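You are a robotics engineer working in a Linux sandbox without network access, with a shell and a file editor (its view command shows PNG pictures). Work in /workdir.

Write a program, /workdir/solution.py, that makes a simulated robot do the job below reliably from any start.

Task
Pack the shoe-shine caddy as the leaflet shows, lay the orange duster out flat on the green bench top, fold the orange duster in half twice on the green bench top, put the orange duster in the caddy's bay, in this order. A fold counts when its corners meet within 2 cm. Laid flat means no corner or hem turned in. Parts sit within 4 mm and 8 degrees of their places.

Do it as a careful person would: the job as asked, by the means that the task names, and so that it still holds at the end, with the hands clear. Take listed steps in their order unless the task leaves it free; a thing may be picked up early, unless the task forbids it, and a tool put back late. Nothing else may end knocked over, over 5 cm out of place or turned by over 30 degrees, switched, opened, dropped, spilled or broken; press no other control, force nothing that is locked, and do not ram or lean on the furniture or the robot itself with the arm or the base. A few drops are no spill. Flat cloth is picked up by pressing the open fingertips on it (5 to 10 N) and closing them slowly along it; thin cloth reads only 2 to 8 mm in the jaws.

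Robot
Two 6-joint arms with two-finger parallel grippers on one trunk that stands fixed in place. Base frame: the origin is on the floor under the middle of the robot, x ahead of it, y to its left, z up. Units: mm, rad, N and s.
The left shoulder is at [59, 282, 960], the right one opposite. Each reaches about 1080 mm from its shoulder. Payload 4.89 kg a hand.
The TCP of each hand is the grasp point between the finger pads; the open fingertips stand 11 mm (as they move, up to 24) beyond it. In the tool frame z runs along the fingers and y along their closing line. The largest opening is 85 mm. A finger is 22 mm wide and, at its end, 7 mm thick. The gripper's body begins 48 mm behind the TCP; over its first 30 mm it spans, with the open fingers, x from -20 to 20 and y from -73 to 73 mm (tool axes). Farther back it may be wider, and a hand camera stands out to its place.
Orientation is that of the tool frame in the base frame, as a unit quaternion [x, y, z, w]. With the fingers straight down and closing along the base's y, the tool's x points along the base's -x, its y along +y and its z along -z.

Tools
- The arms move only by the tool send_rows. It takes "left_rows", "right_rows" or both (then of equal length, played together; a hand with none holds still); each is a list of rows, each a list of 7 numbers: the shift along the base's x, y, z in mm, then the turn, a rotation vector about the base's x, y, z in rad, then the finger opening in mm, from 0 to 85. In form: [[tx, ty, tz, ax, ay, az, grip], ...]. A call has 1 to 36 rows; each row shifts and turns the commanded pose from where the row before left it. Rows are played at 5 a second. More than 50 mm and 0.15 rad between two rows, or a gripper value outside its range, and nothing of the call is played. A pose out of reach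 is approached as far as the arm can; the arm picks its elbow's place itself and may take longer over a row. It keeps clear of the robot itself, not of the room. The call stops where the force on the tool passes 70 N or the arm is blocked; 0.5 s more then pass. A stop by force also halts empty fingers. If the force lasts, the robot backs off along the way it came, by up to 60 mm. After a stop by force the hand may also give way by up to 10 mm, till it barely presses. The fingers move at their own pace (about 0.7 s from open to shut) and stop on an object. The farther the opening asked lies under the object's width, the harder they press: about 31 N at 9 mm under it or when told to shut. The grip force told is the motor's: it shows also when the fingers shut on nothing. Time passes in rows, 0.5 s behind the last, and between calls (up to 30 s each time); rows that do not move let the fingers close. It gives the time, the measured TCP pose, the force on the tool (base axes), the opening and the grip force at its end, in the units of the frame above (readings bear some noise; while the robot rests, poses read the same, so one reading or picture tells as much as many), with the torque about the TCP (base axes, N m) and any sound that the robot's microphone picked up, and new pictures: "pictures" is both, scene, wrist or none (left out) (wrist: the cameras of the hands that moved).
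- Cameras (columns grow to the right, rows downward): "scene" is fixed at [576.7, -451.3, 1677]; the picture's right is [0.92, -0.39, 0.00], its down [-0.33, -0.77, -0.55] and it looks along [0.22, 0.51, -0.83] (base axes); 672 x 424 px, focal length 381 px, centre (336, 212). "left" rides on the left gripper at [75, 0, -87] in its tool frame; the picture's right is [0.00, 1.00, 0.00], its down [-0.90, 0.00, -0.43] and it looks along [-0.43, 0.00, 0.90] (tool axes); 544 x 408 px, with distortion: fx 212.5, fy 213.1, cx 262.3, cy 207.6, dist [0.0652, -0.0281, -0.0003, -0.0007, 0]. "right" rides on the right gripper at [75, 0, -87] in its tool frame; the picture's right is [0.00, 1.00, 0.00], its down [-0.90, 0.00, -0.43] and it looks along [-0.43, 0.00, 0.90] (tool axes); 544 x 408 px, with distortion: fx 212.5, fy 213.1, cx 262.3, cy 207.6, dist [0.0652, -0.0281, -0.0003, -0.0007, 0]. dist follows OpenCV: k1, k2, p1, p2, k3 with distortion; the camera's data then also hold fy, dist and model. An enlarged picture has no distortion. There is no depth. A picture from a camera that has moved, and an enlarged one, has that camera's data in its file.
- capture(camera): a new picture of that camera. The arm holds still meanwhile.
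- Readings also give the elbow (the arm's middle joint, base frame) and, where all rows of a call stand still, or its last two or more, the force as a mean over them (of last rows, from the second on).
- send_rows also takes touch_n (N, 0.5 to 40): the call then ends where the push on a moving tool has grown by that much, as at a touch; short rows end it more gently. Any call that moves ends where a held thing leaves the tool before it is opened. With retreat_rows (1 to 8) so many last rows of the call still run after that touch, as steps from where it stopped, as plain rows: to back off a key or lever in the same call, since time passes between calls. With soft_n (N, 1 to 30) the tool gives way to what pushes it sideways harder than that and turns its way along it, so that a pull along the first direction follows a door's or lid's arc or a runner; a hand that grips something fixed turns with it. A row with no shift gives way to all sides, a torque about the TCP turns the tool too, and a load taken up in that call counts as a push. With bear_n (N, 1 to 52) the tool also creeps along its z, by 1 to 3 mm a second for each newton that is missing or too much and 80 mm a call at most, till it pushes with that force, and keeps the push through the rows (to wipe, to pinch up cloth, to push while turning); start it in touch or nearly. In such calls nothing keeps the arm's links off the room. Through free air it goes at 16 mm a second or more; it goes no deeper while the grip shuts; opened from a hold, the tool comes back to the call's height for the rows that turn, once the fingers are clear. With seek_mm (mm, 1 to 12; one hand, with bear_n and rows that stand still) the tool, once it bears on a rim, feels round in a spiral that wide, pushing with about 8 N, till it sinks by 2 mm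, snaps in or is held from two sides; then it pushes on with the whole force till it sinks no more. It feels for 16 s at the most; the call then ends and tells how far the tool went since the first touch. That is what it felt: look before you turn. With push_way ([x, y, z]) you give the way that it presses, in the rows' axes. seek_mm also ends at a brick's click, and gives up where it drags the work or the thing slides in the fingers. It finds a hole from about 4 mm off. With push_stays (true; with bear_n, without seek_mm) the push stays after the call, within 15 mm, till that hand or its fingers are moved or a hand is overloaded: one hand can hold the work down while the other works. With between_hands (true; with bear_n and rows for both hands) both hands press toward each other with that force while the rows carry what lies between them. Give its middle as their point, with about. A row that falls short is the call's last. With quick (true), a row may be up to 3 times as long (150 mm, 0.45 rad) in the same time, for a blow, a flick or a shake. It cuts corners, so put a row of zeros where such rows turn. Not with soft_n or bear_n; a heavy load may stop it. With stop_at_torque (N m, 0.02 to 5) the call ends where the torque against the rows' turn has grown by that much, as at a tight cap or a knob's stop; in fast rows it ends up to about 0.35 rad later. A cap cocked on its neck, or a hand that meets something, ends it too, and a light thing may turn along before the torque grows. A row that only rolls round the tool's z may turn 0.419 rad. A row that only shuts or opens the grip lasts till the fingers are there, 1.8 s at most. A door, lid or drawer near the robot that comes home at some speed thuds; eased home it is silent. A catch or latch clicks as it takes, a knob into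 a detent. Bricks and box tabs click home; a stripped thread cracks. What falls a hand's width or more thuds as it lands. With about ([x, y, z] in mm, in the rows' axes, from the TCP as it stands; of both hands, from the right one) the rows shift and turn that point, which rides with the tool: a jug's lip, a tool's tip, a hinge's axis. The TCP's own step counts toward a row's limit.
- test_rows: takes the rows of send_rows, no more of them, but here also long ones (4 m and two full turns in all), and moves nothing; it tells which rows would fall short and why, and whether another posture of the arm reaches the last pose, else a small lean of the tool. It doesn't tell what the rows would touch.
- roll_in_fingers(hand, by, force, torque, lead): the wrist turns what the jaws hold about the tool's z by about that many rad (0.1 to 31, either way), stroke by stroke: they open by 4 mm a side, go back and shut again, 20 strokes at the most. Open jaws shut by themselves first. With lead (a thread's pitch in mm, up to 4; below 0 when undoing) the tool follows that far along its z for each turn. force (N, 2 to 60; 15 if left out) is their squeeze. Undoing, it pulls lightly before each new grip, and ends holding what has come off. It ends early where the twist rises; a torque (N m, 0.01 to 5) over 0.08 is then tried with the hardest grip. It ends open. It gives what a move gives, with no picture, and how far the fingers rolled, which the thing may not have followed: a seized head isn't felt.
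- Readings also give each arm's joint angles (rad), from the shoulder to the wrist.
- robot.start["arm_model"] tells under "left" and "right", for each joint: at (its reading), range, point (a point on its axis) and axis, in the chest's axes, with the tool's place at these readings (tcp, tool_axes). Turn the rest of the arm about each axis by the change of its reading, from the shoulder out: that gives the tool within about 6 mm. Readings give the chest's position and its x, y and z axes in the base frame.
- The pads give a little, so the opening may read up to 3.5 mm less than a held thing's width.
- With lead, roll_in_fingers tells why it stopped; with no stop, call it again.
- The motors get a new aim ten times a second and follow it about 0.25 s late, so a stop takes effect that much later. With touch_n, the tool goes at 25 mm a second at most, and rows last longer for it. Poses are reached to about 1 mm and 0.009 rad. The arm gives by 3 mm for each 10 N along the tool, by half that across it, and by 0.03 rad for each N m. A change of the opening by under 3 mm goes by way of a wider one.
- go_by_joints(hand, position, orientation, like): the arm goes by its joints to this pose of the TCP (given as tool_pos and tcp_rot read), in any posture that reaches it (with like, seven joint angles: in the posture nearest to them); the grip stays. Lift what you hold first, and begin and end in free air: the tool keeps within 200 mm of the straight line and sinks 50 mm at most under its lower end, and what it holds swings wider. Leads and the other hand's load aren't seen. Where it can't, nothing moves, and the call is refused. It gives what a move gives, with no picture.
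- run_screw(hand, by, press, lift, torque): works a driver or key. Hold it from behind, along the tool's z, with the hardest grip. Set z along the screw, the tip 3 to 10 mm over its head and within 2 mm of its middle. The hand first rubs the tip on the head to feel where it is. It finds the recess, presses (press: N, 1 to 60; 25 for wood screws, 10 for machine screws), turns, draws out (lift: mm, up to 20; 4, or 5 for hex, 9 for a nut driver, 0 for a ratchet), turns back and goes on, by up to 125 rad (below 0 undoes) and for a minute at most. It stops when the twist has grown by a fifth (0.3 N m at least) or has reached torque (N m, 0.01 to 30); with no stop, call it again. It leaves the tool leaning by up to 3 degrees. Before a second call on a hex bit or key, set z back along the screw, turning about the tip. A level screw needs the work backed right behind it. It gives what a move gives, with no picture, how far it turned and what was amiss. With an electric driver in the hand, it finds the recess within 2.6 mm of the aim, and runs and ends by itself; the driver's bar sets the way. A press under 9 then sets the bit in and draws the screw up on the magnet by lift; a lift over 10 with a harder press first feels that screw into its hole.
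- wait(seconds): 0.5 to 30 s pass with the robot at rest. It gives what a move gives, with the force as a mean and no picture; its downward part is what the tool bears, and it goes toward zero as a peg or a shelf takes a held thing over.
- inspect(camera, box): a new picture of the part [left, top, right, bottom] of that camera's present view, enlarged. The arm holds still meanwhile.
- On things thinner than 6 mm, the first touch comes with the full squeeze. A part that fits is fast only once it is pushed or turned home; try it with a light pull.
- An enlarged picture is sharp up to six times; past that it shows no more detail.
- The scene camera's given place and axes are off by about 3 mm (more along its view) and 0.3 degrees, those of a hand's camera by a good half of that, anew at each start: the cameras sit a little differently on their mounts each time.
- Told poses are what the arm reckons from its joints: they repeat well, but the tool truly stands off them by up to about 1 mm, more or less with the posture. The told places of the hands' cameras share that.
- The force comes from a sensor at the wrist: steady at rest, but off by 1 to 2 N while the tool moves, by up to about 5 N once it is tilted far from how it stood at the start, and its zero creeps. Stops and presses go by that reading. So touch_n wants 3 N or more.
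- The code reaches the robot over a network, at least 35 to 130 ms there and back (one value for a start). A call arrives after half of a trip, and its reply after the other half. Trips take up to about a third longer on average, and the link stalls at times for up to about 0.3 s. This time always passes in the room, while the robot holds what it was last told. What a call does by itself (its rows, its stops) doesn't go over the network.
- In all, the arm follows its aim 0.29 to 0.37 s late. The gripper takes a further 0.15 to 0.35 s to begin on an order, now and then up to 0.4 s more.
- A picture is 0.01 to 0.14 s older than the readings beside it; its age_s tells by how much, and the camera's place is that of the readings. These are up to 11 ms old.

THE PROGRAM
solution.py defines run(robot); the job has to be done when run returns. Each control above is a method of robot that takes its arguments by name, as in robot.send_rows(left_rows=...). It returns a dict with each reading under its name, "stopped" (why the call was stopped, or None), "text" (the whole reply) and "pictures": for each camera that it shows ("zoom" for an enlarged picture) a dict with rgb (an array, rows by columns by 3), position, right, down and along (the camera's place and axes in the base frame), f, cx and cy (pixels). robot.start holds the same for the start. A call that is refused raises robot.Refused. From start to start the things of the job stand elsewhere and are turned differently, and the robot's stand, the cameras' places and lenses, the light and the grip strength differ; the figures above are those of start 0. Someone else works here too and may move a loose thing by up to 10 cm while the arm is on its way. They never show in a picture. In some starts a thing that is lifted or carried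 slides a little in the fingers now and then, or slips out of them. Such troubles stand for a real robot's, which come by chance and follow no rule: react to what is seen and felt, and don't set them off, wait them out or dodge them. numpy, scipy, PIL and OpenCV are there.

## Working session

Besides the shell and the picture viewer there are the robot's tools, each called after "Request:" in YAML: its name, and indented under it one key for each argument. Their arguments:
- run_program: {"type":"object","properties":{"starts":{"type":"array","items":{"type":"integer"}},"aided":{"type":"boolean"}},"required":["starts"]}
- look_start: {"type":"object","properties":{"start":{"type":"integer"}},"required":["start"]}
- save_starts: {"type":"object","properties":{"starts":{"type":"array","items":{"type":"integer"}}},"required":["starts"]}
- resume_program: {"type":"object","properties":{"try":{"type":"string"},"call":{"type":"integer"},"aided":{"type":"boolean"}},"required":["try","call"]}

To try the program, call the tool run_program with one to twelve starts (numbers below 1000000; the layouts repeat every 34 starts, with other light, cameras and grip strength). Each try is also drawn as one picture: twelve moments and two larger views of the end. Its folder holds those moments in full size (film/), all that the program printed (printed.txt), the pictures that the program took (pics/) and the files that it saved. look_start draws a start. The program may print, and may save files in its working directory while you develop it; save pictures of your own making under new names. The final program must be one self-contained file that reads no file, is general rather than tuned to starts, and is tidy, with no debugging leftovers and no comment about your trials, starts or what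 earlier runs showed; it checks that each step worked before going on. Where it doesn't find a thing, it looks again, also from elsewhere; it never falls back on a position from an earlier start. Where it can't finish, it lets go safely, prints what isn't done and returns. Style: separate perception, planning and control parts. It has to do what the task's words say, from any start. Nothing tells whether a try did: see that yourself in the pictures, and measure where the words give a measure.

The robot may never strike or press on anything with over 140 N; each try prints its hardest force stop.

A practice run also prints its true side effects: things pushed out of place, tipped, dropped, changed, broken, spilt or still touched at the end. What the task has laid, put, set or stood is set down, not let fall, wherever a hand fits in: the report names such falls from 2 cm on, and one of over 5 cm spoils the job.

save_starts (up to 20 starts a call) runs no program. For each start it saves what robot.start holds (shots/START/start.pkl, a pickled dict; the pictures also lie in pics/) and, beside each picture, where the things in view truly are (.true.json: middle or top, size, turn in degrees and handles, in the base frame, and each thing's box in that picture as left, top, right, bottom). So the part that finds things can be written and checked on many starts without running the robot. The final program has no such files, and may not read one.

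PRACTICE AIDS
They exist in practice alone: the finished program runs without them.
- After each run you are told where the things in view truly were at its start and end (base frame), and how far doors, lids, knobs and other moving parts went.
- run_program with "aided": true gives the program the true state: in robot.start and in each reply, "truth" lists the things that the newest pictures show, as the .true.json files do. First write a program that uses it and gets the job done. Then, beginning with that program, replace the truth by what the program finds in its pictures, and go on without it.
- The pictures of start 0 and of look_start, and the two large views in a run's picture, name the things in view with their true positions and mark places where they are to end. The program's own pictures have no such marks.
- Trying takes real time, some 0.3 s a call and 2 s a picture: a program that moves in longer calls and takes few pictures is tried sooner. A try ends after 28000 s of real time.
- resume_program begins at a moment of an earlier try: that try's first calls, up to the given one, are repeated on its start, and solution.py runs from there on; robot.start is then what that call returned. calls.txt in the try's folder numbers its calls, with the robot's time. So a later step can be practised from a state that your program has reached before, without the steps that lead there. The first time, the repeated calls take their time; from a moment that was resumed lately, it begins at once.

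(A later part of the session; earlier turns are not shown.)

```bash
cd /workdir; cat src/d_arm.py src/e_plan.py
```

```text
# ======================================================================================
# Planning: the arms' reach
# ======================================================================================

class Arm:
    """Closed-form kinematics of one arm, in the elbow-up posture that it starts in."""

    def __init__(self, start, hand):
        model = start["arm_model"][hand]
        points = np.array(model["point"]) + np.array(start["chest position"])
        axes = np.array(model["axis"], float)
        self.side = axes[0, 2]
        self.base = points[0]
        across = unit(axes[1]) * self.side

        def span(a, b):
            step = points[b] - points[a]
            return np.linalg.norm(step - (step @ across) * across)

        self.upper, self.fore, self.wrist_drop = span(1, 3), span(3, 4), 100.0
        self.offset = (points[5] - points[0]) @ across
        tool_z = np.array(model["tool_axes"])[2]
        tcp = np.array(model["tcp"]) + np.array(start["chest position"])
        self.tool = (tcp - points[5]) @ tool_z
        self.limits = np.array(model["range"])[[0, 1, 3, 4, 5, 6]]

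    def solve(self, pose):
        """Joint angles and joint places for a pose, or None where it is out of reach."""
        rot = pose.rot
        wrist = pose.pos - self.tool * rot[:, 2]
        level = (wrist - self.base)[:2] * [1, self.side]
        radius = np.linalg.norm(level)
        if radius < self.offset + 20:
            return None
        pan = angle_of(level) - np.arcsin(self.offset / radius)
        out = np.array([np.cos(pan), self.side * np.sin(pan), 0.0])
        across = np.array([-np.sin(pan), self.side * np.cos(pan), 0.0])
        pitch = np.arctan2(-rot[:, 2] @ out, -rot[2, 2])
        link = np.cos(pitch) * out - np.sin(pitch) * UP
        knuckle = wrist - self.wrist_drop * link
        ahead, height = (knuckle - self.base) @ out, knuckle[2] - self.base[2]
        reach = np.hypot(ahead, height)
        cosine = (reach ** 2 - self.upper ** 2 - self.fore ** 2) / (2 * self.upper * self.fore)
        if abs(cosine) > 1:
            return None
        elbow = np.arccos(cosine)
        lift = np.arctan2(ahead, height) - np.arctan2(self.fore * np.sin(elbow),
                                                      self.upper + self.fore * cosine)
        roll = self.side * np.arctan2(np.cross(-link, rot[:, 0]) @ rot[:, 2], -link @ rot[:, 0])
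        unleant = pan - self.side * pose.yaw
        joints = np.array([pan, lift, elbow, lift + elbow - pitch,
                           np.arccos(np.clip(rot[:, 2] @ across, -1, 1)),
                           unleant + wrap(roll - unleant)])
        bend = self.base + self.upper * (np.sin(lift) * out + np.cos(lift) * UP)
        places = [self.base + self.offset * across, bend + self.offset * across, bend,
                  knuckle - self.offset * across, knuckle, wrist]
        return joints, np.array(places)

    def reaches(self, pose):
        solved = self.solve(pose)
        if solved is None:
            return False
        spare = np.array([0.05, 0.05, 0.0, 0.05, 0.2, 0.05])
        joints = solved[0]
        within = (joints > self.limits[:, 0] + spare) & (joints < self.limits[:, 1] - spare)
        return bool(within.all() and 0.2 < joints[2] < self.limits[2, 1] - 0.12)

    def pose_from(self, reading, hand):
        """The TCP's pose in a reading, its yaw counted the way the last joint is wound."""
        joints = reading[hand + "_joint angles"]
        rot = Rotation.from_quat(reading[hand + "_tcp_rot"]).as_matrix()
        return Pose.from_rot(reading[hand + "_tool_pos"], rot, self.side * (joints[0] - joints[6]))



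# ======================================================================================
# Planning: clearance, looks, ways and grasps
# ======================================================================================

LINK_RADII = (66.0, 54.0, 56.0, 48.0)


def skin(piece, spacing):
    """Points over a prism's surface."""
    halves = (piece.half_length, piece.half_width)
    xs, ys, zs = [np.linspace(a, b, 2 + int((b - a) / spacing)) for a, b in
                  [(-half, half) for half in halves] + [(piece.low, piece.high)]]
    points = np.stack(np.meshgrid(xs, ys, zs), -1).reshape(-1, 3)
    outer = np.any(np.abs(points[:, :2]) >= halves, 1) | np.isin(points[:, 2], (piece.low, piece.high))
    points = points[outer]
    if piece.rounding == piece.half_length:
        radius = np.maximum(np.linalg.norm(points[:, :2], axis=1, keepdims=True), piece.rounding)
        points[:, :2] *= piece.rounding / radius
    return points + at(piece.middle, 0)


@lru_cache
def hand_skin(width):
    fingers = finger_pieces(width)
    return np.vstack([skin(piece, 8) for piece in fingers[:4]]
                     + [skin(piece, 18) for piece in (*fingers[4:], *WRIST_PIECES)])


def clearance(arm, pose, width, obstacles, load=None):
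    """The least gap, up to 40 mm, between the obstacles and the hand, its load or the arm.
    The arm's radii hold a margin already, so its gaps count threefold."""
    if not arm.reaches(pose):
        return -np.inf
    hand = hand_skin(round(width))
    hand = out_of(pose.frame, hand if load is None else np.vstack([hand, load]))
    joints = arm.solve(pose)[1][1:]
    points = np.vstack([hand, np.linspace(joints[:-1], joints[1:], 8).reshape(-1, 3)])
    radii = np.r_[np.zeros(len(hand)), np.tile(LINK_RADII, 8)]
    weights = np.where(radii > 0, 3.0, 1.0)
    gap = 40.0
    for frame, piece in obstacles:
        low = points[:, 2] - radii < frame[2, 3] + piece.high + max(gap, 0)
        if low.any():
            gap = min(gap, ((piece.distance(into(frame, points[low])) - radii[low]) * weights[low]).min())
    return gap


def parked_pose(arm, scene):
    """Where a hand waits on its own side: drawn back, or stretched out to keep the elbow low."""
    poses = [Pose(at(arm.base[:2] + (ahead, inward * arm.side), z))
             for ahead, inward, z in ((330, -60, 1120), (400, 40, 1080), (780, -20, 990), (480, 190, 1020))]
    return next((pose for pose in poses if clearance(arm, pose, 85, scene.room() + scene.leaflet) > 30), poses[-1])


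def obstacles_for(arms, scene, hand, but=None):
    """All that a hand has to keep clear of while the other one is parked."""
    arm = arms[other(hand)]
    parked = parked_pose(arm, scene).pos
    plane = frame_at(at(arm.base, 0), arm.side * arm.solve(Pose(parked))[0][0])
    body = Prism.box((-250, into(plane, parked)[0] + 60), arm.side * np.array([-70, 200]), (parked[2] + 160, 1700))
    robot = [(np.eye(4), Prism.box((-200, 130), (-480, 480), (0, 960))),
             (plane, body), (frame_at(parked), Prism.disc(105, -35, 600))]
    return scene.things(but) + scene.room() + robot


def hover(arm, pose):
    """The pose from which the hand goes straight down to this one, or None."""
    return next((above for above in (pose.moved(rise * UP) for rise in (65, 45, 30)) if arm.reaches(above)), None)


def strain(arm, pose):
    """A cost for standing near the end of the arm's reach or of the wrist's roll."""
    joints = arm.solve(pose)[0]
    return 20 * max(0.6 - joints[2], 0) + 2 * max(abs(joints[5]) - 2.2, 0) + 10 * max(0.5 - np.sin(joints[4]), 0)


def wound(arm, pose):
    """The pose with its yaw counted so that the wrist's roll is within its range."""
    pan = angle_of(pose.pos - arm.base)
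    return replace(pose, yaw=pan + wrap(pose.yaw - pan + 0.25 * arm.side) - 0.25 * arm.side)


def plan_look(arm, target, distance, obstacles, turn=0.0):
    """A pose from which the hand's camera sees a point from above, or as steeply as it can."""
    outward = unit((target - arm.base)[:2])
    for lean in sorted(np.arange(-0.6, 1.3, 0.06), key=abs):
        pose = Pose(np.zeros(3), angle_of(outward) + turn, lean * outward)
        pose = pose.moved(target - pose.rot @ (CAMERA_IN_TOOL + distance * unit((-0.06, 0, 1))))
        if clearance(arm, pose, 85, obstacles) > 25 and strain(arm, pose) < 4:
            return pose
    return None


def stations(start, way):
    """Closely spaced poses along a way."""
    for a, b in zip([start, *way], way):
        count = 1 + int(max(np.linalg.norm(b.pos - a.pos) / 25, a.turn_to(b) / 0.15))
        yield from (a.toward(b, (i + 1) / count) for i in range(count))


def way_is_clear(arm, start, way, width, obstacles, load=None, margin=12.0):
    """Whether a way keeps the margin, or at least what its ends have."""
    margin = min(margin, *(clearance(arm, end, width, obstacles, load) - 1 for end in (start, way[-1])))
    return all(clearance(arm, pose, width, obstacles, load) > max(margin, -5) for pose in stations(start, way))


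def hub_pose(arm, start, goal, inward=0.0):
    """A pose in free air between two others, half-way out from the shoulder."""
    middle = start.toward(goal, 0.5)
    out = turn2(inward * arm.side) @ unit((middle.pos - arm.base)[:2])
    return Pose(at(arm.base[:2] + 540 * out, 1050), middle.yaw)


def plan_way(arm, start, goal, width, obstacles):
    """Poses that lead the empty hand to the goal; the simplest clear way, or None."""
    highest = max(start.pos[2], goal.pos[2])
    ways = [[goal]] if min(start.pos[2], goal.pos[2]) > BENCH_Z + 150 else []
    for z in (highest, highest + 60, highest + 160):
        ways.append([start.at_height(z), goal.at_height(z), goal])
    for inward, rise in itertools.product((0.0, 0.3), (80.0, 0.0)):
        for hubs in ([(start, goal)], [(start, start), (goal, goal)]):
            ways.append([start.moved(rise * UP), *(hub_pose(arm, *ends, inward) for ends in hubs),
                         goal.moved(rise * UP), goal])
    return next((way for way in ways if way_is_clear(arm, start, way, width, obstacles, margin=20)), None)


def plan_carry(arm, start, goal, width, obstacles, load):
    """Poses that carry a load to the goal, keeping it upright and no higher than needed; or None."""
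    def level(z, pull):
        leans = [turn2(-pose.yaw) @ pose.lean for pose in (start, goal)]
        for share in np.linspace(0, 1, 5 + int(abs(goal.yaw - start.yaw) / 0.3)):
            pose = start.toward(goal, share)
            xy = pose.pos[:2] + pull * np.sin(np.pi * share) * unit((arm.base - pose.pos)[:2])
            pose = Pose(at(xy, z), pose.yaw, turn2(pose.yaw) @ (leans[0] + share * (leans[1] - leans[0])))
            if 0 < share < 1 or arm.reaches(pose):
                yield pose

    lowest = max(start.pos[2], goal.pos[2])
    for rise, pull in itertools.product((0, 20, 45, 90), (0, 80, -80, 180)):
        way = [*level(lowest + rise, pull), goal]
        if way_is_clear(arm, start, way, width, obstacles, load):
            return way
    return None


@dataclass(frozen=True)
class Grasp:
    """How a hand holds an upright part: the jaws close level, the fingers lean along them by pitch."""
    hand: str
    kind: Kind
    pitch: float
    grip: float
    shift: float = 0.0  # from the part's middle, along the hand's heading

    @property
    def width(self):
        return self.kind.width_at(self.grip)

    def pose(self, frame, yaw):
        depth = np.clip((self.kind.cap.high - self.grip) / 2, 6, 14)
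        height = self.grip + depth * np.cos(self.pitch) + FINGER_HALF * abs(np.sin(self.pitch))
        pose = Pose(frame[:3, 3] + at(self.shift * heading(yaw), height), yaw, self.pitch * heading(yaw))
        return pose.moved((depth - fingertip(self.width)) * pose.rot[:, 2])

    @property
    def hold(self):
        """The part's frame in the tool frame."""
        return np.linalg.inv(self.pose(np.eye(4), 0.0).frame)


@dataclass
class Stand:
    """A hand at a part that stands, to take it up or to let it go."""
    grasp: Grasp
    frame: np.ndarray
    pose: Pose
    opening: float
    tip: float
    cost: float

    def carried_to(self, frame):
        """The same stand for a frame close by."""
        pose = self.grasp.pose(frame, self.pose.yaw + wrap(yaw_of(frame) - yaw_of(self.frame)))
        return replace(self, frame=frame, pose=tipped(pose, frame, self.tip))


def tipped(pose, frame, angle):
    """The pose changed so that a brush, instead of sitting at this frame, leans half-way in its slot."""
    if not angle:
        return pose
    edge = out_of(frame, (0, -np.sign(angle) * BRUSH.foot.half_width, 0))
    lifted = edge + 4 * UP + 0.4 * np.sign(angle) * frame[:3, 1]
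    turn = frame_at(lifted, turn=angle * frame[:3, 0]) @ frame_at(-edge) @ pose.frame
    return Pose.from_rot(turn[:3, 3], turn[:3, :3], pose.yaw)


def plan_stands(arm, grasp, frame, obstacles, gaps, tips=(0.0,)):
    """The ways in which a grasp fits at a frame, best first. gaps are the wished-for gaps between
    each pad and the part, the widest first; tips are the angles that the part may lean by."""
    yaws = yaw_of(frame) + np.arange(0, 2 * np.pi, np.pi / 12 if grasp.kind.round else np.pi)
    high = [(where, piece) for where, piece in obstacles if piece.high > 100]
    near = [(where, piece) for where, piece in obstacles
            if piece.high > 100 or piece.distance(into(where, frame[:3, 3])) < 260]
    tall = [(where, piece) for where, piece in near if where[2, 3] + piece.high > frame[2, 3] + grasp.grip - 1]
    stands = []
    for yaw, tip in itertools.product(yaws, tips):
        pose = wound(arm, tipped(grasp.pose(frame, yaw), frame, tip))
        above = arm.reaches(pose) and hover(arm, pose)
        if not above or clearance(arm, above, 60, high) < 10:
            continue
        for narrowed, gap in enumerate(gaps):
            opening = grasp.width + 2 * gap
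            if clearance(arm, pose, opening, near) > 2.2:
                room = clearance(arm, pose, opening, tall)
                cost = (max(9 - room, 0) ** 2 / 4 + 2 * narrowed + 3 * grasp.pitch ** 2 + 40 * abs(tip) + 300 * tip ** 2
                        + abs(grasp.shift) / 15 + (grasp.hand == "left") + strain(arm, pose))
                stands.append(Stand(grasp, frame, pose, opening, tip, cost))
                break
    return sorted(stands, key=lambda stand: stand.cost)


def load_points(hold, kind):
    return out_of(hold, skin(kind.foot, 12))


@dataclass
class Transfer:
    """A part's trip in one hand, to its seat or to a spot where it can be taken up anew."""
    pick: Stand
    put: Stand
    seats: bool

    @property
    def cost(self):
        return self.pick.cost + self.put.cost + 0.6 * abs(self.put.pose.yaw - self.pick.pose.yaw)


class TransferPlanner:
    """Finds the next trip of a part toward its seat."""

    PITCHES = (0.0, 0.25, -0.25, 0.45, -0.45, 0.62, -0.62, 0.8, -0.8, 1.0, -1.0)
    PICK_GAPS, PUT_GAPS = (11.0, 7.0, 4.0), (4.0, 2.5)

    def __init__(self, arms, scene, part):
        self.arms, self.scene, self.part = arms, scene, part
        self.obstacles = {hand: obstacles_for(arms, scene, hand, but=part) for hand in HANDS}
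        shifts = (0.0,) if part.kind.round else (0.0, 30.0)
        self.grasps = [Grasp(hand, part.kind, pitch, grip, -shift * np.sign(pitch)) for pitch in self.PITCHES
                       for hand in HANDS for grip in part.kind.grips for shift in shifts if pitch or not shift]
        self.picks = lru_cache(lambda grasp: self.stands(grasp, part.frame, self.PICK_GAPS))
        self.seats = lru_cache(lambda grasp: self.stands(grasp, scene.seat(part), self.PUT_GAPS, seated=True))

    def stands(self, grasp, frame, gaps, seated=False):
        tips = np.arange(-12, 13) * 0.025 if seated and not grasp.kind.round else (0.0,)
        return plan_stands(self.arms[grasp.hand], grasp, frame, self.obstacles[grasp.hand], gaps, tips)

    def can_carry(self, trip):
        grasp = trip.pick.grasp
        arm = self.arms[grasp.hand]
        return plan_carry(arm, hover(arm, trip.pick.pose), hover(arm, trip.put.pose), grasp.width,
                          self.obstacles[grasp.hand], load_points(grasp.hold, grasp.kind)) is not None

    def best_of(self, trips, tries):
        return next(filter(self.can_carry, sorted(trips, key=lambda trip: trip.cost)[:tries]), None)

    def direct(self):
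        trips = []
        for grasp in self.grasps:
            if not trips or 6 * grasp.pitch ** 2 < min(trip.cost for trip in trips):
                trips += [Transfer(pick, put, True) for pick in self.picks(grasp)[:8]
                          for put in self.seats(grasp)[:8]]
        return self.best_of(trips, 20)

    def spots(self):
        """Free spots to stand the part on: the roomiest by the caddy's right side, then the bay."""
        scene = self.scene
        spots = out_of(scene.caddy, Grid((-180, -340), (120, -170), 30.0).points(0).reshape(-1, 3))
        spots = spots[scene.on_bench(spots[:, :2], 55)]
        room = np.min([piece.distance(into(frame, spots + 10 * UP))
                       for frame, piece in scene.things(but=self.part)], 0)
        roomy = [i for i in np.argsort(-room)[:6] if room[i] > self.part.kind.foot.half_length + 10]
        in_bay = [out_of(scene.caddy, at(BAY.middle, CADDY_FLOOR) + (0, y, 0)) for y in (0, -35, 35)]
        return [*spots[roomy], *([] if self.part.kind is DAUBER else in_bay)]

    def by_relay(self):
        """The first of two trips, and the cost of both."""
        def cheapest(stands_for):
            grasps = [grasp for grasp in self.grasps if stands_for(grasp)]
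            return sorted(grasps, key=lambda grasp: stands_for(grasp)[0].cost)[:5]

        firsts, seconds = cheapest(self.picks), cheapest(self.seats)
        best, best_cost = None, np.inf
        if not (firsts and seconds):
            return best, best_cost
        yaws = [0.0] if self.part.kind.round else np.arange(0, np.pi, np.pi / 6)
        for spot in self.spots():
            for frame in (frame_at(spot, yaw) for yaw in yaws):
                onward = [pick.cost + self.seats(grasp)[0].cost for grasp in seconds
                          for pick in self.stands(grasp, frame, self.PICK_GAPS)[:1]]
                trips = [Transfer(pick, put, False) for grasp in firsts if onward
                         for put in self.stands(grasp, frame, self.PUT_GAPS)[:4] for pick in self.picks(grasp)[:4]]
                trip = self.best_of([trip for trip in trips if trip.cost + min(onward) < best_cost - 3], 3)
                if trip:
                    best, best_cost = trip, trip.cost + min(onward)
        return best, best_cost

    def plan(self):
        direct = self.direct()
        if direct and (direct.cost < 22 or self.part.relayed):
            return direct
        relay, cost = self.by_relay()
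        return relay if relay and (direct is None or cost + 12 < direct.cost) else direct


def choose_next(arms, scene, parts):
    """Of the parts of one step, that which would be hardest to seat after the others."""
    def cost(part, others_first):
        copies = {one: replace(one, packed=one.packed or (others_first and one in parts and one is not part))
                  for one in scene.parts}
        planner = TransferPlanner(arms, replace(scene, parts=list(copies.values())), copies[part])
        return min((stand.cost for grasp in planner.grasps for stand in planner.seats(grasp)[:1]), default=1e3)

    return max(parts, key=lambda part: cost(part, True) - cost(part, False)) if len(parts) > 1 else parts[0]
```

```bash
cd /workdir; cat src/g_control.py src/h_work.py src/i_pack.py
```

```text
# ======================================================================================
# Control
# ======================================================================================

class Trouble(Exception):
    """A step that did not go as planned."""


class Hands:
    """Moves the two hands along straight lines between poses and keeps their readings."""

    ROWS_A_CALL = 36

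    def __init__(self, robot):
        self.robot = robot
        self.reading = robot.start
        self.arms = {hand: Arm(robot.start, hand) for hand in HANDS}
        self.mounts = {}
        self.opening = {hand: 0.0 if self.squeeze(hand) > 5 else min(self.width(hand), 85.0)
                        for hand in HANDS}

    def pose(self, hand):
        return self.arms[hand].pose_from(self.reading, hand)

    def width(self, hand):
        return self.reading[hand + "_gripper_width"]

    def squeeze(self, hand):
        return self.reading[hand + "_gripper_force"]

    def force(self, hand):
        return np.array(self.reading.get(hand + "_mean force", self.reading[hand + "_force"]))

    def send(self, rows, **options):
        """Play rows given by hand; tells why the robot stopped, or None."""
        count = len(next(iter(rows.values())))
        for first in range(0, count, self.ROWS_A_CALL):
            part = {hand + "_rows": np.round(some[first:first + self.ROWS_A_CALL], 4).tolist()
                    for hand, some in rows.items()}
            self.reading = self.robot.send_rows(**part, **options)
            for hand in rows:
                self.opening[hand] = part[hand + "_rows"][-1][6]
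            if self.reading["stopped"]:
                return self.reading["stopped"]
        return None

    def rows_along(self, paths, opening, step, rest):
        """Rows that take each hand through its poses, all hands in step."""
        poses = {hand: [self.pose(hand)] for hand in paths}
        for goals in zip(*paths.values()):
            legs = {hand: (poses[hand][-1], goal) for hand, goal in zip(paths, goals)}
            count = max(max(np.linalg.norm(b.pos - a.pos) / step, a.turn_to(b) / 0.14)
                        for a, b in legs.values())
            count = max(1, int(np.ceil(count)))
            for hand, (a, b) in legs.items():
                poses[hand] += [a.toward(b, (i + 1) / count) for i in range(count)]
        rows = {}
        for hand, line in poses.items():
            grip = opening.get(hand, self.opening[hand])
            line = line + [line[-1]] * rest
            rows[hand] = np.array([[*(b.pos - a.pos), *Rotation.from_matrix(b.rot @ a.rot.T).as_rotvec(), grip]
                                   for a, b in zip(line, line[1:])])
        return rows

    def move(self, paths, opening=None, step=48.0, rest=0, **options):
        """Go through the poses given by hand; tells why the robot stopped, or None."""
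        return self.send(self.rows_along(paths, opening or {}, step, rest), **options)

    def work_jaws(self, openings, **options):
        """Go through the openings given by hand, standing still."""
        return self.send({hand: np.array([[0, 0, 0, 0, 0, 0, w] for w in widths], float)
                          for hand, widths in openings.items()}, **options)

    def sight(self, hand, box=None):
        """What a hand's camera shows, all of it or a box enlarged."""
        if box is None:
            picture = self.robot.capture(camera=hand)["pictures"][hand]
        else:
            picture = self.robot.inspect(camera=hand, box=[int(v) for v in box])["pictures"]["zoom"]
        sight = Sight(picture, self.mounts.get(hand, np.eye(4)))
        for piece in finger_pieces(self.width(hand)):
            sight.cover(sight.hidden, out_of(self.pose(hand).frame, piece.corners))
        return sight

    def close_up(self, hand, points):
        """An enlarged sight that takes in these points."""
        lens = self.robot.start["pictures"][hand]
        start = self.arms[hand].pose_from(self.robot.start, hand)
        view = View(lens)
        pixels = view.project(out_of(start.frame, into(self.pose(hand).frame, points)))
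        low, high = np.clip([pixels.min(0), pixels.max(0)], 0, view.size)
        size = view.size * np.clip(((high - low) / view.size).max(), 0.2, 1.0)
        corner = np.clip((low + high - size) / 2, 0, view.size - size)
        return self.sight(hand, [*corner, *(corner + size)])


class Workplace:
    """Leads the hands round the things on the bench and keeps the scene up to date."""

    FREE_OF_FINGERS = (100, 0, 425, 243)

    def __init__(self, robot):
        self.hands = Hands(robot)
        self.arms = self.hands.arms
        self.scene = Scene([Part(kind, colour) for kind in LEAFLET_ORDER for colour in kind.colours])

    def obstacles(self, hand, but=None):
        return obstacles_for(self.arms, self.scene, hand, but)

    def follow(self, paths, **options):
        """Go through poses in free air."""
        stop = self.hands.move(paths, **options)
        if stop or any(np.linalg.norm(self.hands.pose(hand).pos - way[-1].pos) > 8 for hand, way in paths.items()):
            raise Trouble(stop or "a hand fell short of its goal")

    def lead(self, hand, goal, opening, obstacles):
        arm, start = self.arms[hand], self.hands.pose(hand)
        if np.linalg.norm(start.pos - goal.pos) < 3 and start.turn_to(goal) < 0.03:
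            return
        way = plan_way(arm, start, goal, max(opening, self.hands.width(hand)), obstacles)
        if way is None:
            raise Trouble(f"no clear way for the {hand} hand")
        self.follow({hand: way}, opening={hand: opening}, rest=1)

    def park(self, hand):
        self.lead(hand, parked_pose(self.arms[hand], self.scene), 85.0, self.scene.things() + self.scene.room())

    def travel(self, hand, goal, opening=85.0):
        """Take an empty hand to a pose, the other one out of its way."""
        self.park(other(hand))
        self.lead(hand, goal, opening, self.obstacles(hand))

    def rise(self, hand, by):
        """Draw a hand straight up, and toward its shoulder where it could not reach otherwise."""
        arm, pose = self.arms[hand], self.hands.pose(hand)
        inward = at(unit((arm.base - pose.pos)[:2]), 0)
        ways = [[pose.moved(30 * UP), pose.moved(by * UP + back * inward)] for back in (0, 15, -15, 40)]
        self.hands.move({hand: next((way for way in ways if arm.reaches(way[-1])), ways[0][:1])}, step=25)

    def go_to_look(self, hand, target, distance, turn=0.0):
        """Bring a hand's camera over a point; tells whether the arm can do that."""
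        arm = self.arms[hand]
        pose = plan_look(arm, at(target, BENCH_Z), distance, self.obstacles(hand), turn)
        if pose is not None:
            self.travel(hand, wound(arm, pose))
        return pose is not None

    def look(self, hand, target, distance, turn=0.0):
        """Sights from over a point: one, or none where the arm can't get there."""
        return [self.hands.sight(hand, self.FREE_OF_FINGERS)] if self.go_to_look(hand, target, distance, turn) else []

    def nearer_hand(self, xy):
        return min(HANDS, key=lambda hand: np.linalg.norm(self.arms[hand].base[:2] - xy[:2]) + 120 * (hand == "left"))

    def get_bearings(self):
        """Find the caddy, the bench and the leaflet from high above."""
        scene, sights = self.scene, []
        targets = [(540, -80), (720, -120), (450, -130), (600, 100), (850, 0)]
        while targets and scene.caddy is None:
            if self.go_to_look("right", targets.pop(0), 560, turn=-0.4):
                sights.append(self.hands.sight("right"))
                caddy, found = find_caddy(sights[-1]) or (None, 0.0)
                if found > 0.8:
                    scene.caddy = caddy
        if scene.caddy is None:
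            raise Trouble("the caddy is not to be seen")
        for spot in ((-190, -300, 0), (170, 0, 0)):
            if self.go_to_look("right", out_of(scene.caddy, spot), 520, turn=-0.3):
                sights.append(self.hands.sight("right"))
        scene.bench = find_bench(sights)
        scene.leaflet = min(filter(None, (find_leaflet(sight, scene) for sight in sights)),
                            key=lambda pieces: pieces[0][1].half_width, default=[])

    def calibrate(self, hand):
        """Learn how a hand's camera sits by looking at the caddy from several sides."""
        if hand in self.hands.mounts:
            return
        target = out_of(self.scene.caddy, (60, 0, 0))
        for _ in range(2):
            sights = [sight for distance, turn in ((260, -1.9), (400, 0.0), (260, 1.4))
                      for sight in self.look(hand, target, distance, turn)]
            mount, caddy, found = fit_mount(sights, self.scene.caddy)
            if len(sights) > 1 and found > 0.6:
                self.hands.mounts[hand], self.scene.caddy = mount, caddy
                return
            self.refind_caddy(hand)
        raise Trouble(f"the {hand} camera can't make out the caddy")

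    def refind_caddy(self, hand):
        for distance, turn in ((480, 0.0), (560, 0.8)):
            if self.go_to_look(hand, out_of(self.scene.caddy, (-60, 0, 0)), distance, turn):
                caddy, found = find_caddy(self.hands.sight(hand)) or (None, 0.0)
                if found > 0.65:
                    self.scene.caddy = caddy
                    return
        raise Trouble("the caddy is lost from sight")

    def check_parts(self, sight):
        """Forget the places of loose parts that the sight shows not to be there."""
        for part in self.scene.loose:
            shown = None if part.frame is None else top_shown(sight, part.kind, part.frame)
            if shown is not None and shown < 0.75:
                part.frame = None

    def survey(self):
        """Search the bench for the loose parts whose place is not known, beside the caddy first."""
        scene, sights = self.scene, []
        rounds = [[(-110, -260), (-110, -430), (70, -430), (220, -370), (90, -240)],
                  [(0, -330), (-100, 0), (120, 0), (300, -250), (-100, 260), (150, 260)]]
        for spots in rounds:
            for spot in spots:
                target = out_of(scene.caddy, at(spot, 0))
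                hand = "right" if spot[1] <= 0 else "left"
                self.calibrate(hand)
                sights += self.look(hand, target, 400)
            for sight in sights:
                self.check_parts(sight)
            find_parts(sights, scene)
            if all(part.frame is not None for part in scene.loose):
                return


# ======================================================================================
# The job: packing the caddy
# ======================================================================================

class Packer:
    """Seats the parts in the leaflet's order."""

    TRIES = 7

    def __init__(self, place):
        self.place, self.hands, self.scene = place, place.hands, place.scene

    def pack(self):
        place, scene = self.place, self.scene
        read_dots(place.look("right", out_of(scene.caddy, (100, 0, 0)), 330), scene)
        for kind in LEAFLET_ORDER:
            while parts := [part for part in scene.loose if part.kind is kind]:
                self.pack_part(choose_next(place.arms, scene, parts))

    def pack_part(self, part):
        for _ in range(self.TRIES):
            try:
                self.make_trip(part)
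            except Trouble as trouble:
                print(f"{part.name}: {trouble}; looking again")
                self.let_go()
            if part.packed:
                return
        raise Trouble(f"the {part.name} is not in its place")

    def let_go(self):
        for hand in HANDS:
            if self.hands.pose(hand).pos[2] < BENCH_Z + 140:
                self.place.rise(hand, 90)

    def locate(self, part):
        """Make sure where the part and its neighbours stand."""
        if part.frame is not None:
            hand = self.place.nearer_hand(part.frame[:2, 3])
            self.place.calibrate(hand)
            for sight in self.place.look(hand, part.frame[:2, 3], 340):
                self.place.check_parts(sight)
        if any(loose.frame is None for loose in self.scene.loose):
            note("survey", part, [one.name for one in self.scene.loose if one.frame is None])
            self.place.survey()
            note("surveyed", part)
        if part.frame is None:
            raise Trouble("not to be seen")

    def make_trip(self, part):
        self.locate(part)
        trip = TransferPlanner(self.place.arms, self.scene, part).plan()
        if trip is None:
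            raise Trouble("no way to move it")
        self.place.calibrate(trip.pick.grasp.hand)
        origin = self.take(part, trip.pick)
        try:
            self.carry(part, trip.put)
            if trip.seats:
                self.seat(part, trip.put)
            else:
                self.set_down(part, trip.put)
                part.relayed = True
        except Trouble as trouble:
            note("trouble", part, trouble)
            if self.holds(origin.grasp):
                self.carry(part, origin)
                self.set_down(part, origin)
                self.place.refind_caddy(origin.grasp.hand)
            raise

    def holds(self, grasp):
        hand = grasp.hand
        return self.hands.opening[hand] == 0 and -4.5 < self.hands.width(hand) - grasp.width < 2.5

    def take(self, part, stand):
        """Close the jaws on a part; gives the stand as it truly was."""
        hands, hand, kind = self.hands, stand.grasp.hand, part.kind
        self.place.travel(hand, hover(self.place.arms[hand], stand.pose), stand.opening)
        sight = hands.close_up(hand, out_of(part.frame, kind.foot.corners * 1.3))
        frame, found = fit_part([sight], kind, part.frame)
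        note("pick", part, frame, found, stand)
        part.frame = None
        if (top_shown(sight, kind, frame) or 0) < 0.8 or found < 0.5:
            raise Trouble("it is not where it was")
        stand = stand.carried_to(frame)
        self.place.follow({hand: [stand.pose.at_height(hands.pose(hand).pos[2] - 10)]})
        if hands.move({hand: [stand.pose]}, step=8, touch_n=6):
            raise Trouble("the fingers met something on the way down")
        self.settle(hand, stand.pose)
        hands.work_jaws({hand: [0, 0]})
        note("gripped", part, hand)
        if not self.holds(stand.grasp):
            hands.work_jaws({hand: [stand.opening] * 2})
            raise Trouble("the jaws did not close on it")
        return stand

    def settle(self, hand, pose):
        for _ in range(2):
            if np.linalg.norm(self.hands.pose(hand).pos - pose.pos) > 0.6:
                self.hands.move({hand: [pose]}, rest=1)

    def carry(self, part, stand):
        """Lift the held part and bring it over a stand."""
        grasp, hand = stand.grasp, stand.grasp.hand
        arm, start = self.place.arms[hand], self.hands.pose(hand)
        if start.pos[2] < stand.pose.pos[2] + 25:
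            start = hover(arm, start) or start.moved(30 * UP)
        way = plan_carry(arm, start, hover(arm, stand.pose), grasp.width,
                         self.place.obstacles(hand, but=part), load_points(grasp.hold, part.kind))
        if way is None:
            raise Trouble("no clear way to carry it")
        self.place.follow({hand: [start, *way]}, step=30, rest=1)
        if not self.holds(grasp):
            raise Trouble("it slipped out of the fingers")

    def aim(self, part, stand):
        """The pose that brings the part's foot, as the part now sits in the jaws, to a stand."""
        hands, grasp, hand = self.hands, stand.grasp, stand.grasp.hand
        pose = hands.pose(hand)
        sight = hands.close_up(hand, out_of(pose.frame @ grasp.hold, part.kind.foot.corners * 1.3))
        hold, found = fit_held(sight, part.kind, pose, grasp.hold)
        note("held", part, hold, found, stand)
        return stand.pose.moved(stand.pose.rot @ (grasp.hold - hold)[:3, 3] * (found > 0.5))

    def set_down(self, part, stand):
        hand = stand.grasp.hand
        goal = self.aim(part, stand)
        self.hands.move({hand: [goal.moved(14 * UP)]}, step=20)
        self.hands.move({hand: [goal.moved(-4 * UP)]}, step=3, touch_n=4)
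        self.release(stand)
        part.frame = stand.frame

    def release(self, stand):
        hand = stand.grasp.hand
        self.hands.work_jaws({hand: [stand.opening] * 2})
        self.place.rise(hand, 70)

    def sight_holes(self, part, grasp):
        """Make sure where the caddy stands, looking past the held part."""
        hands, scene = self.hands, self.scene
        sight = hands.sight(grasp.hand, (62, 0, 462, 300))
        sight.cover(sight.hidden, out_of(hands.pose(grasp.hand).frame @ grasp.hold, part.kind.foot.corners * 1.1))
        for packed in (one for one in scene.parts if one.packed):
            sight.cover(sight.hidden, out_of(scene.seat(packed), packed.kind.foot.corners))
        caddy, found = fit_caddy([sight], scene.caddy)
        note("caddy", part, caddy, found)
        if found < 0.5:
            raise Trouble("the caddy is not where it was")
        scene.caddy = caddy

    def seat(self, part, stand):
        hand = stand.grasp.hand
        for _ in range(3):
            self.sight_holes(part, stand.grasp)
            stand = stand.carried_to(self.scene.seat(part))
            if self.insert(part, stand, self.aim(part, stand)):
                self.release(stand)
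                part.packed = True
                note("left", part, hand)
                return
            self.carry(part, stand)
        raise Trouble("it does not go into its hole")

    def insert(self, part, stand, goal):
        """Lower the held part into its hole, feeling for it if need be; tells whether it is in."""
        hands, hand = self.hands, stand.grasp.hand
        press = dict(push_way=[0, 0, -1], bear_n=5)

        def high():
            if not self.holds(stand.grasp):
                raise Trouble("it slipped out of the fingers")
            return hands.pose(hand).pos[2] - goal.pos[2] > 2.5

        above = goal.moved((CADDY_TOP - CADDY_FLOOR + 5) * UP)
        self.place.follow({hand: [above.at_height(hands.pose(hand).pos[2]), above]}, step=20, rest=1)
        self.settle(hand, above)
        stop = hands.move({hand: [goal.moved(-2 * UP * (not stand.tip))]}, step=2, touch_n=6)
        note("down", part, hand, goal, stop)
        if high():
            hands.work_jaws({hand: [0, 0, 0]}, seek_mm=4, **press)
            note("seek", part, hand, goal, None)
        if high() and not part.kind.round:
            for shift in (2.5, -5.0):
                if high():
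                    hands.move({hand: [hands.pose(hand).moved(shift * stand.frame[:3, 0])]}, step=1, rest=2, **press)
                    note("slide", part, hand, goal, None)
        return not high()
```

```bash
cd /workdir; cat exp/dev.py exp/cl.py exp/pk.py exp/e5.py; cat tmp/pl3.py tmp/common.py tmp/dv.py
```

```text
# ---------------- dev helpers ----------------
import time, pickle
class Spy:
    """wraps the robot: logs calls, keeps truth and pictures"""
    def __init__(s,robot,verbose=True):
        s._r=robot; s.start=robot.start; s.Refused=robot.Refused; s.n=0; s.t0=time.time(); s.log=[]; s.verbose=verbose
        s.truth={t['name']:t for t in robot.start.get('truth',[])}; s.last=robot.start
    def __getattr__(s,name):
        f=getattr(s._r,name)
        def call(**k):
            r=f(**k); s.n+=1
            if 'left_tool_pos' in r: s.last=r
            s.truth.update({t['name']:t for t in r.get('truth',[])})
            for c,p in (r.get('pictures') or {}).items(): s.log.append((s.n,c,p,r.get('truth')))
            known=('left_','right_','clock','chest','left joints allow','right joints allow')
            extra=[l for l in r['text'].split('\n') if not l.startswith(known) and 'of its own' not in l and l.strip()]
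            extra=[l for l in extra if 'changed by as much' not in l and 'stops so far' not in l and 'hardest press' not in l]
            if extra and s.verbose and name not in('capture','inspect'): print('      call',s.n,name,'|'.join(extra)[:230])
            return r
        return call
    def save(s): pickle.dump(s.log,open('log.pkl','wb'))
    def show(s,tag,*hs):
        l=s.last; print(f"[{s.n} t={l['clock']} real={time.time()-s.t0:.0f}]",tag,*[f"{h[0].upper()} {l[h+'_tool_pos']} F{l[h+'_force']} w{l[h+'_gripper_width']} gf{l[h+'_gripper_force']}" for h in hs])
    def duster(s,quiet=False):
        d=s.truth.get('orange duster')
        if d and not quiet:
            C=np.array(d['own_corners']); print('     duster own',C.astype(int).tolist(),'sides',np.linalg.norm(C-np.roll(C,-1,0),axis=1).astype(int).tolist(),'top',d['top_z'],'open',d['lies_open'])
        return d
_logf=open('dev.txt','a',buffering=1)
import builtins
def print(*a,**k): builtins.print(*a,**k,file=_logf)
import os
START=int(os.getcwd().split('start')[-1]); VAR=START//34
def P(x,y,z,yaw=0,lean=(0,0)): return Pose(np.array([x,y,z],float),yaw,np.array(lean,float))
def reach(H,h,pose,way=None):
    a=H.arms[h]
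    for t in np.arange(0,1.2,0.04):
        w=unit((pose.pos-a.base)[:2])
        if way is not None: w=way*np.sign(way@w)
        p=replace(pose,lean=w*t)
        if a.reaches(p): return p
    print('UNREACHABLE',h,pose); return pose
def bench(R):
    b=np.array(R.truth['green bench top']['top']); return b[0]-355,b[1]
def look(H,h,c,z=1060):
    H.move({h:[reach(H,h,P(c[0]+10,c[1],z))]},opening={h:85}); v=H.enlarged(h,[100,0,425,240]); H.robot.duster()
    x0,by=bench(H.robot); g=Grid([x0,by+14],[x0+480,by+520],1.0); im=v.sample(v.rgb,g.points(742))
    m=(orangeness(im)>0.03)&(im[...,2]<0.6*im[...,0]); m=ndimage.binary_opening(ndimage.binary_fill_holes(m))
    o=trace_outline(m,g); print('     area',int(np.sqrt(cv2.contourArea(o.astype(np.float32)))),'rect',np.round(cv2.minAreaRect(o.astype(np.float32))[1]))
    return find_corners(o)
def touch(H,h,zmax=772):
    for i in range(3):
        H.move({h:[H.pose(h).at_height(750)]},touch_n=4,step=10)
        if H.pose(h).pos[2]<zmax: break
def pinch(H,hs,w,force=7,n=3):
    for h in hs: touch(H,h)
    H.work_jaws({h:[w,*np.linspace(w,8,n+1)[1:]] for h in hs},bear_n=force); H.robot.show('bear',*hs)
    H.work_jaws({h:[0,0] for h in hs}); H.robot.show('pinched',*hs)
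def ny(a,ref=0): return ref+wrap(a-ref,np.pi)
def match(cs,p): return min(cs,key=lambda k:np.linalg.norm(k.tip-np.array(p[:2])))
SPY=PLACE=None
np.set_printoptions(precision=1,suppress=True,linewidth=200)
def note(tag,part=None,*a):
    R=SPY; t=R.truth.get(part.name) if part else None; head=f"[{R.n} {R.last['clock']}] {tag} {part.name if part else ''}"
    if tag=='pick':
        fr,found,st=a; g=st.grasp
        print(head,f"{g.hand} pitch {g.pitch} grip {g.grip} yaw {st.pose.yaw:.2f} open {st.opening} found {found:.2f} moved",fr[:2,3]-part.frame[:2,3],'err',fr[:2,3]-t['centre'][:2] if t else None, '' if part.kind.round or not t else f"{np.degrees(wrap(yaw_of(fr)-np.radians(t['yaw']),np.pi)):.1f}")
    elif tag=='gripped': print(head,R.last[a[0]+'_gripper_width'],R.last[a[0]+'_gripper_force'],R.last[a[0]+'_force'])
    elif tag=='held':
        hold,found,st=a; g=st.grasp; pose=PLACE.hands.pose(g.hand); nom=pose.frame@g.hold; now=pose.frame@hold
        mid=np.array([0,0,part.kind.cap.high/2+.25])
        print(head,f'found {found:.2f} yaw {pose.yaw:.2f} tip {st.tip:.2f} foot shift',now[:3,3]-nom[:3,3],f'tilt {np.degrees(np.arccos(min(1,now[:3,2]@nom[:3,2]))):.1f}','true',(t['centre']-out_of(nom,mid),t['tilt']) if t else None)
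        R.extra.append((R.n,part.name,pose.frame,g.hold,PLACE.hands.mounts[g.hand],PLACE.hands.width(g.hand),t))
    elif tag=='caddy': print(head,f'found {a[1]:.2f} moved',a[0][:2,3]-PLACE.scene.caddy[:2,3],f'yaw {np.degrees(yaw_of(a[0])):.2f}')
    elif tag in('down','seek','slide'): print(head,PLACE.hands.pose(a[0]).pos-a[1].pos,R.last[a[0]+'_force'],R.last[a[0]+'_ft_torque'],(a[2] or '')[:30])
    elif tag=='surveyed': print(head,[(p.name[:3]+p.name[-3:],None if p.frame is None else np.round(np.linalg.norm(p.frame[:2,3]-R.truth[p.name]['centre'][:2]),1).item()) for p in PLACE.scene.loose if p.frame is None or np.linalg.norm(p.frame[:2,3]-R.truth[p.name]['centre'][:2])>4])
    elif tag=='left':
        PLACE.hands.close_up(a[0],out_of(PLACE.scene.seat(part),part.kind.foot.corners*1.5)); t=R.truth[part.name]; c=R.truth['shoe-shine caddy']
        print(head,'true in caddy',turn2(-np.radians(c['yaw']+90))@(np.array(t['centre'][:2])-c['centre'][:2])-part.hole,'foot',t['foot_top_z'][0],'tilt',t['tilt'],'caddy',c['centre'][:2],c['yaw'])
    else: print(head,*a)
def run(robot):
    global SPY,PLACE
    SPY=R=Spy(robot); PLACE=place=Workplace(R); R.extra=[]; sc=place.scene
    try:
        place.get_bearings(); x0,by=bench(R)
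        print('bench err',sc.bench-[x0,by-695],'caddy err',sc.caddy[:2,3]-[x0+220,by-110],'leaflet',[(f[:2,3],round(np.degrees(yaw_of(f)),1),p.half_width) for f,p in sc.leaflet[1:]],R.truth.get('leaflet',{}).get('centre'))
        place.calibrate('right'); print('mount',place.hands.mounts['right'][:3,3],'caddy err',sc.caddy[:2,3]-[x0+220,by-110])
        Packer(place).pack()
    except Trouble as e: print('GAVE UP',e)
    finally:
        pickle.dump(R.extra,open('extra.pkl','wb')); R.save(); print('real',time.time()-R.t0)
VARS=[('P',13,22,36,0),('P',13,18,36,0),('P',13,10,44,0),('P',13,16,24,0),('P',13,22,36,1),('D',15,15,28,1),('E',22,13,36,1),('P',8,18,28,1)]
def spread(H,kr,kl,sense):
    """sense -1: drag toward the robot"""
    R=H.robot; kind,a,c,w,rel=VARS[VAR]; x0,by=bench(R)
    G={};turn={}
    for h,k in (('right',kr),('left',kl)):
        # anticlockwise outline: near edge runs from left to right
        e,n=(k.after,k.before) if (h=='left')==(sense<0) else (k.before,k.after)
        sg=np.sign(cross2(e,n)); mid=unit(e+n); e,n=turn2(-sg*np.pi/4)@mid,turn2(sg*np.pi/4)@mid
        close={'P':n,'E':e,'D':left_of(mid)}[kind]
        turn[h]=wrap(angle_of([-sense,0])-angle_of(n))
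        yaw=angle_of(close)-np.pi/2
        pan=0.55 if h=='right' else 0.0
        yaw=ny(yaw,pan-turn[h]/2)
        if kind=='P': yaw=(np.pi/2 if h=='right' else -np.pi/2)-turn[h]
        G[h]=reach(H,h,P(*(k.tip+a*e+c*n),778,yaw),heading(yaw))
    H.move({h:[g.at_height(880),g] for h,g in G.items()},opening={'left':w,'right':w})
    pinch(H,HANDS,w)
    if min(H.width(h) for h in HANDS)<0.8: print('FAILED pinch'); return False
    yr=by+60; yl=yr+270-2*a-22
    def go(pts,yl,**k):
        H.move({h:[reach(H,h,P(x,yr if h=='right' else yl,z,G[h].yaw+turn[h])) for x,z in pts] for h in HANDS},**k)
    xs=x0+290 if sense<0 else x0+40
    go([(xs,1030)],yl,rest=2); R.show('up',*HANDS)
    for i in range(6):
        if abs(H.force('left')[1]-H.force('right')[1])>3: break
        yl+=6; go([(xs,1030)],yl,rest=2); R.show('stretch',*HANDS)
    H.picture('scene'); R.duster()
    go([(xs,995),(xs+sense*80,900),(xs+sense*170,815),(xs+sense*235,772)],yl-3,step=35); R.show('laid',*HANDS)
    if rel:
        for h in HANDS: touch(H,h)
        H.work_jaws({h:[w/3,w*2/3,w,w] for h in HANDS},bear_n=3)
    else: H.work_jaws({h:[20,30,30] for h in HANDS})
    H.move({h:[reach(H,h,H.pose(h).at_height(850))] for h in HANDS}); H.move({'right':[P(550,-100,1000,0.8)]})
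    return True
def run(robot):
    R=Spy(robot); H=Hands(R); d=R.duster(); C=np.array(d['own_corners']); x0,by=bench(R); print(VARS[VAR])
    try:
        cs=look(H,'left',d['centre'])
        if not spread(H,match(cs,C[2]),match(cs,C[3]),-1): return
        cs=look(H,'left',[x0+180,by+180]); C=np.array(R.duster(1)['own_corners'])
        if not spread(H,match(cs,C[1]),match(cs,C[0]),1): return
        cs=look(H,'left',[x0+160,by+180])
    finally: R.save()
from pl1 import *
for i in map(int,sys.argv[1:]):
    sc=true_scene(i); s=start(i); arms={h:Arm(s,h) for h in HANDS}; out=[]; t0=time.time()
    while sc.loose[0].kind is BRUSH:
        p=choose_next(arms,sc,[q for q in sc.loose if q.kind is sc.loose[0].kind])
        o=p.colour[:3]+p.kind.name[-3:]
        if p.frame is None: p.packed=True; out.append(o+'?'); continue
        for leg in range(3):
            tr=TransferPlanner(arms,sc,p).plan()
            if tr is None: o+=' FAIL'; break
            g=tr.pick.grasp; o+=f" {g.hand[0].upper()}{g.pitch:+.1f}g{g.grip}/{tr.pick.cost:.0f}+{tr.put.cost:.0f}"+(f" tip{tr.put.tip:.2f}" if tr.put.tip else "")
            if tr.seats: break
            p.relayed=True; p.frame=tr.put.frame; o+=str(p.frame[:3,3].round())
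        p.packed=True; out.append(o)
    print(i,(sc.bench+BENCH_SIZE/2).astype(int),f'{time.time()-t0:.0f}s',' | '.join(out),flush=True)
import glob,pickle,json,os,sys
def load_src(*names):
    return ''.join(open(f).read() for f in sorted(glob.glob('/workdir/src/*.py')) if not names or os.path.basename(f)[0] in names)
def truth(i):
    T={}
    for c in ('scene','left','right'):
        for t in json.load(open(f'/workdir/shots/{i}/pics/000_{c}.true.json'))['things']: T[t['name']]=t
    return T
def start(i): return pickle.load(open(f'/workdir/shots/{i}/start.pkl','rb'))
def sheet(ims,cols,out='/workdir/tmp/a.png'):
    import numpy as np,cv2
    H=max(i.shape[0] for i in ims);W=max(i.shape[1] for i in ims)
    rows=(len(ims)+cols-1)//cols
    M=np.zeros((rows*H,cols*W,3),np.uint8)
    for k,i in enumerate(ims): M[k//cols*H:k//cols*H+i.shape[0],k%cols*W:k%cols*W+i.shape[1]]=i if i.ndim==3 else i[...,None]
    cv2.imwrite(out,M[:,:,::-1])
from common import *
import time
exec(load_src('a','b','c','d','e'))
np.set_printoptions(precision=2,suppress=True,linewidth=200)
CAM=np.array([[0,-.9,-.43,75],[1,0,0,0],[0,-.43,.9,-87],[0,0,0,1]])
def load(run): return pickle.load(open(f'/workdir/runs/{run}/log.pkl','rb'))
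def sight(p,M=np.eye(4),w=85):
    v=Sight(p,M); tool=Sight(p).frame@np.linalg.inv(CAM)
    for piece in finger_pieces(w): v.cover(v.hidden,out_of(tool,piece.corners))
    return v
def draw(v,fr,pieces,rims=(),step=2,im=None,col=(255,0,255)):
    if im is None: im=(255*(v.rgb/255.)**0.7).astype(np.uint8)
    pts,_=outline_points(v,fr,pieces,rims)
    for q in v.project(out_of(fr,pts))[::step]: cv2.circle(im,tuple(np.round(q).astype(int)),1,col,-1)
    return im
```

```bash
cd /workdir; cat tmp/pl1.py; ls tmp runs; cat tmp/ed.py tmp/lint.py; cat runs/017_start1/dev.txt | head -30
```

```text
from common import *
import time
exec(load_src('a','b','c','d','e'))
np.set_printoptions(precision=2,suppress=True,linewidth=200)
def true_scene(i):
    T={}
    for j in (i,i+34):
        T.update(truth(j))
    b=np.array(T['green bench top']['top'][:2]); sc=Scene([Part(k,c) for k in LEAFLET_ORDER for c in k.colours])
    sc.bench=b-BENCH_SIZE/2; sc.caddy=frame_at([b[0]-135,b[1]-110,740])
    for p in sc.parts:
        p.hole=p.kind.holes[p.kind.colours.index(p.colour)]
        t=T.get(p.name)
        if t: p.frame=frame_at([*t['centre'][:2],740],np.radians(t['yaw']))
    if 'leaflet' in T:
        t=T['leaflet']; fr=frame_at([*t['centre'][:2],740],np.radians(t['yaw']+90))@frame_at([-96,0,0])
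    else: fr=frame_at([b[0]+105,b[1]-60,740])
    sc.leaflet=[(fr @ frame_at(turn=(0, LEAFLET_SLOPE, 0)), Prism.box((0, 90), (-213, 213), (0, 305))),(fr, Prism.box((95, 200), (-213,213), (0, 170)))]
    return sc
if __name__=='__main__':
  for i in map(int,sys.argv[1:]):
    sc=true_scene(i); s=start(i); arms={h:Arm(s,h) for h in HANDS}; out=[]; t0=time.time()
    while sc.loose:
        p=choose_next(arms,sc,[q for q in sc.loose if q.kind is sc.loose[0].kind])
        o=p.colour[:3]+p.kind.name[-3:]
        if p.frame is None: p.packed=True; out.append(o+'?'); continue
        for leg in range(3):
            tr=TransferPlanner(arms,sc,p).plan()
            if tr is None: o+=' FAIL'; break
            g=tr.pick.grasp; o+=f" {g.hand[0].upper()}{g.pitch:+.1f}/{tr.pick.cost:.0f}+{tr.put.cost:.0f}"+(f" tip{tr.put.tip:.2f}" if tr.put.tip else "")
            if tr.seats: break
            p.relayed=True; p.frame=tr.put.frame
        p.packed=True; out.append(o)
    print(i,(sc.bench+BENCH_SIZE/2).astype(int),f'{time.time()-t0:.0f}s',' | '.join(out),flush=True)
runs:
002_start1
004_start4
005_start4
006_start4
007_start4
008_start10
008_start14
008_start5
009_start10
009_start112
009_start146
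009_start180
009_start214
009_start248
009_start44
009_start78
010_start10
010_start112
010_start146
010_start180
010_start214
010_start248
010_start44
010_start78
011_start4
012_start4
013_start0
013_start1
013_start11
013_start4
014_start0
014_start4
015_start0
016_start0
016_start6
017_start0
017_start1
017_start11
017_start17
017_start2
017_start4
017_start6
017_start8

tmp:
a.png
c1.py
common.py
dv.py
ed.py
last.sh
lint.py
m0.png
m1.py
m12.png
m18.png
m2.py
m3.py
m4.py
m6.png
mont.py
p1.py
p10.py
p11.py
p12.py
p13.py
p2.py
p3.py
p4.py
p5.py
p6.py
p7.py
p8.py
p9.py
pl1.py
pl2.py
pl3.py
pl4.py
t_ik.py
tab.py
tab2.py
v1.py
v2.py
vz.py
def sub(p,a,b,cnt=1):
    p='/workdir/'+p; s=open(p).read(); assert a in s,(p,a); open(p,'w').write(s.replace(a,b,cnt))
def between(p,a,b,new):
    p='/workdir/'+p; s=open(p).read(); i=s.index(a); j=s.index(b,i+1) if b else len(s); open(p,'w').write(s[:i]+new+s[j:])
import symtable,sys,builtins,ast
src=open(sys.argv[1]).read(); top=symtable.symtable(src,'f','exec')
known={s.get_name() for s in top.get_symbols() if s.is_assigned() or s.is_imported() or s.is_namespace()}|set(dir(builtins))
used=set();bad=0
def walk(t):
    global bad
    for s in t.get_symbols():
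        if s.is_referenced() and (s.is_global() or t is top):
            used.add(s.get_name())
            if s.get_name() not in known: print('UNDEFINED',s.get_name(),'in',t.get_name()); bad=1
    for c in t.get_children(): walk(c)
walk(top)
tree=ast.parse(src)
names=[n.name for n in tree.body if isinstance(n,(ast.FunctionDef,ast.ClassDef))]
dup={n for n in names if names.count(n)>1}
if dup: print('DUPLICATE',dup)
if '-u' in sys.argv:
    print('unused',sorted(known-used-set(dir(builtins))-{'run'}))
    attrs={n.attr for n in ast.walk(tree) if isinstance(n,ast.Attribute)}
    print('unused methods',[f.name for c in tree.body if isinstance(c,ast.ClassDef) for f in c.body if isinstance(f,ast.FunctionDef) and f.name not in attrs and not f.name.startswith('__')])
sys.exit(bad)
GAVE UP no clear way for the right hand
real 2.212989568710327
```

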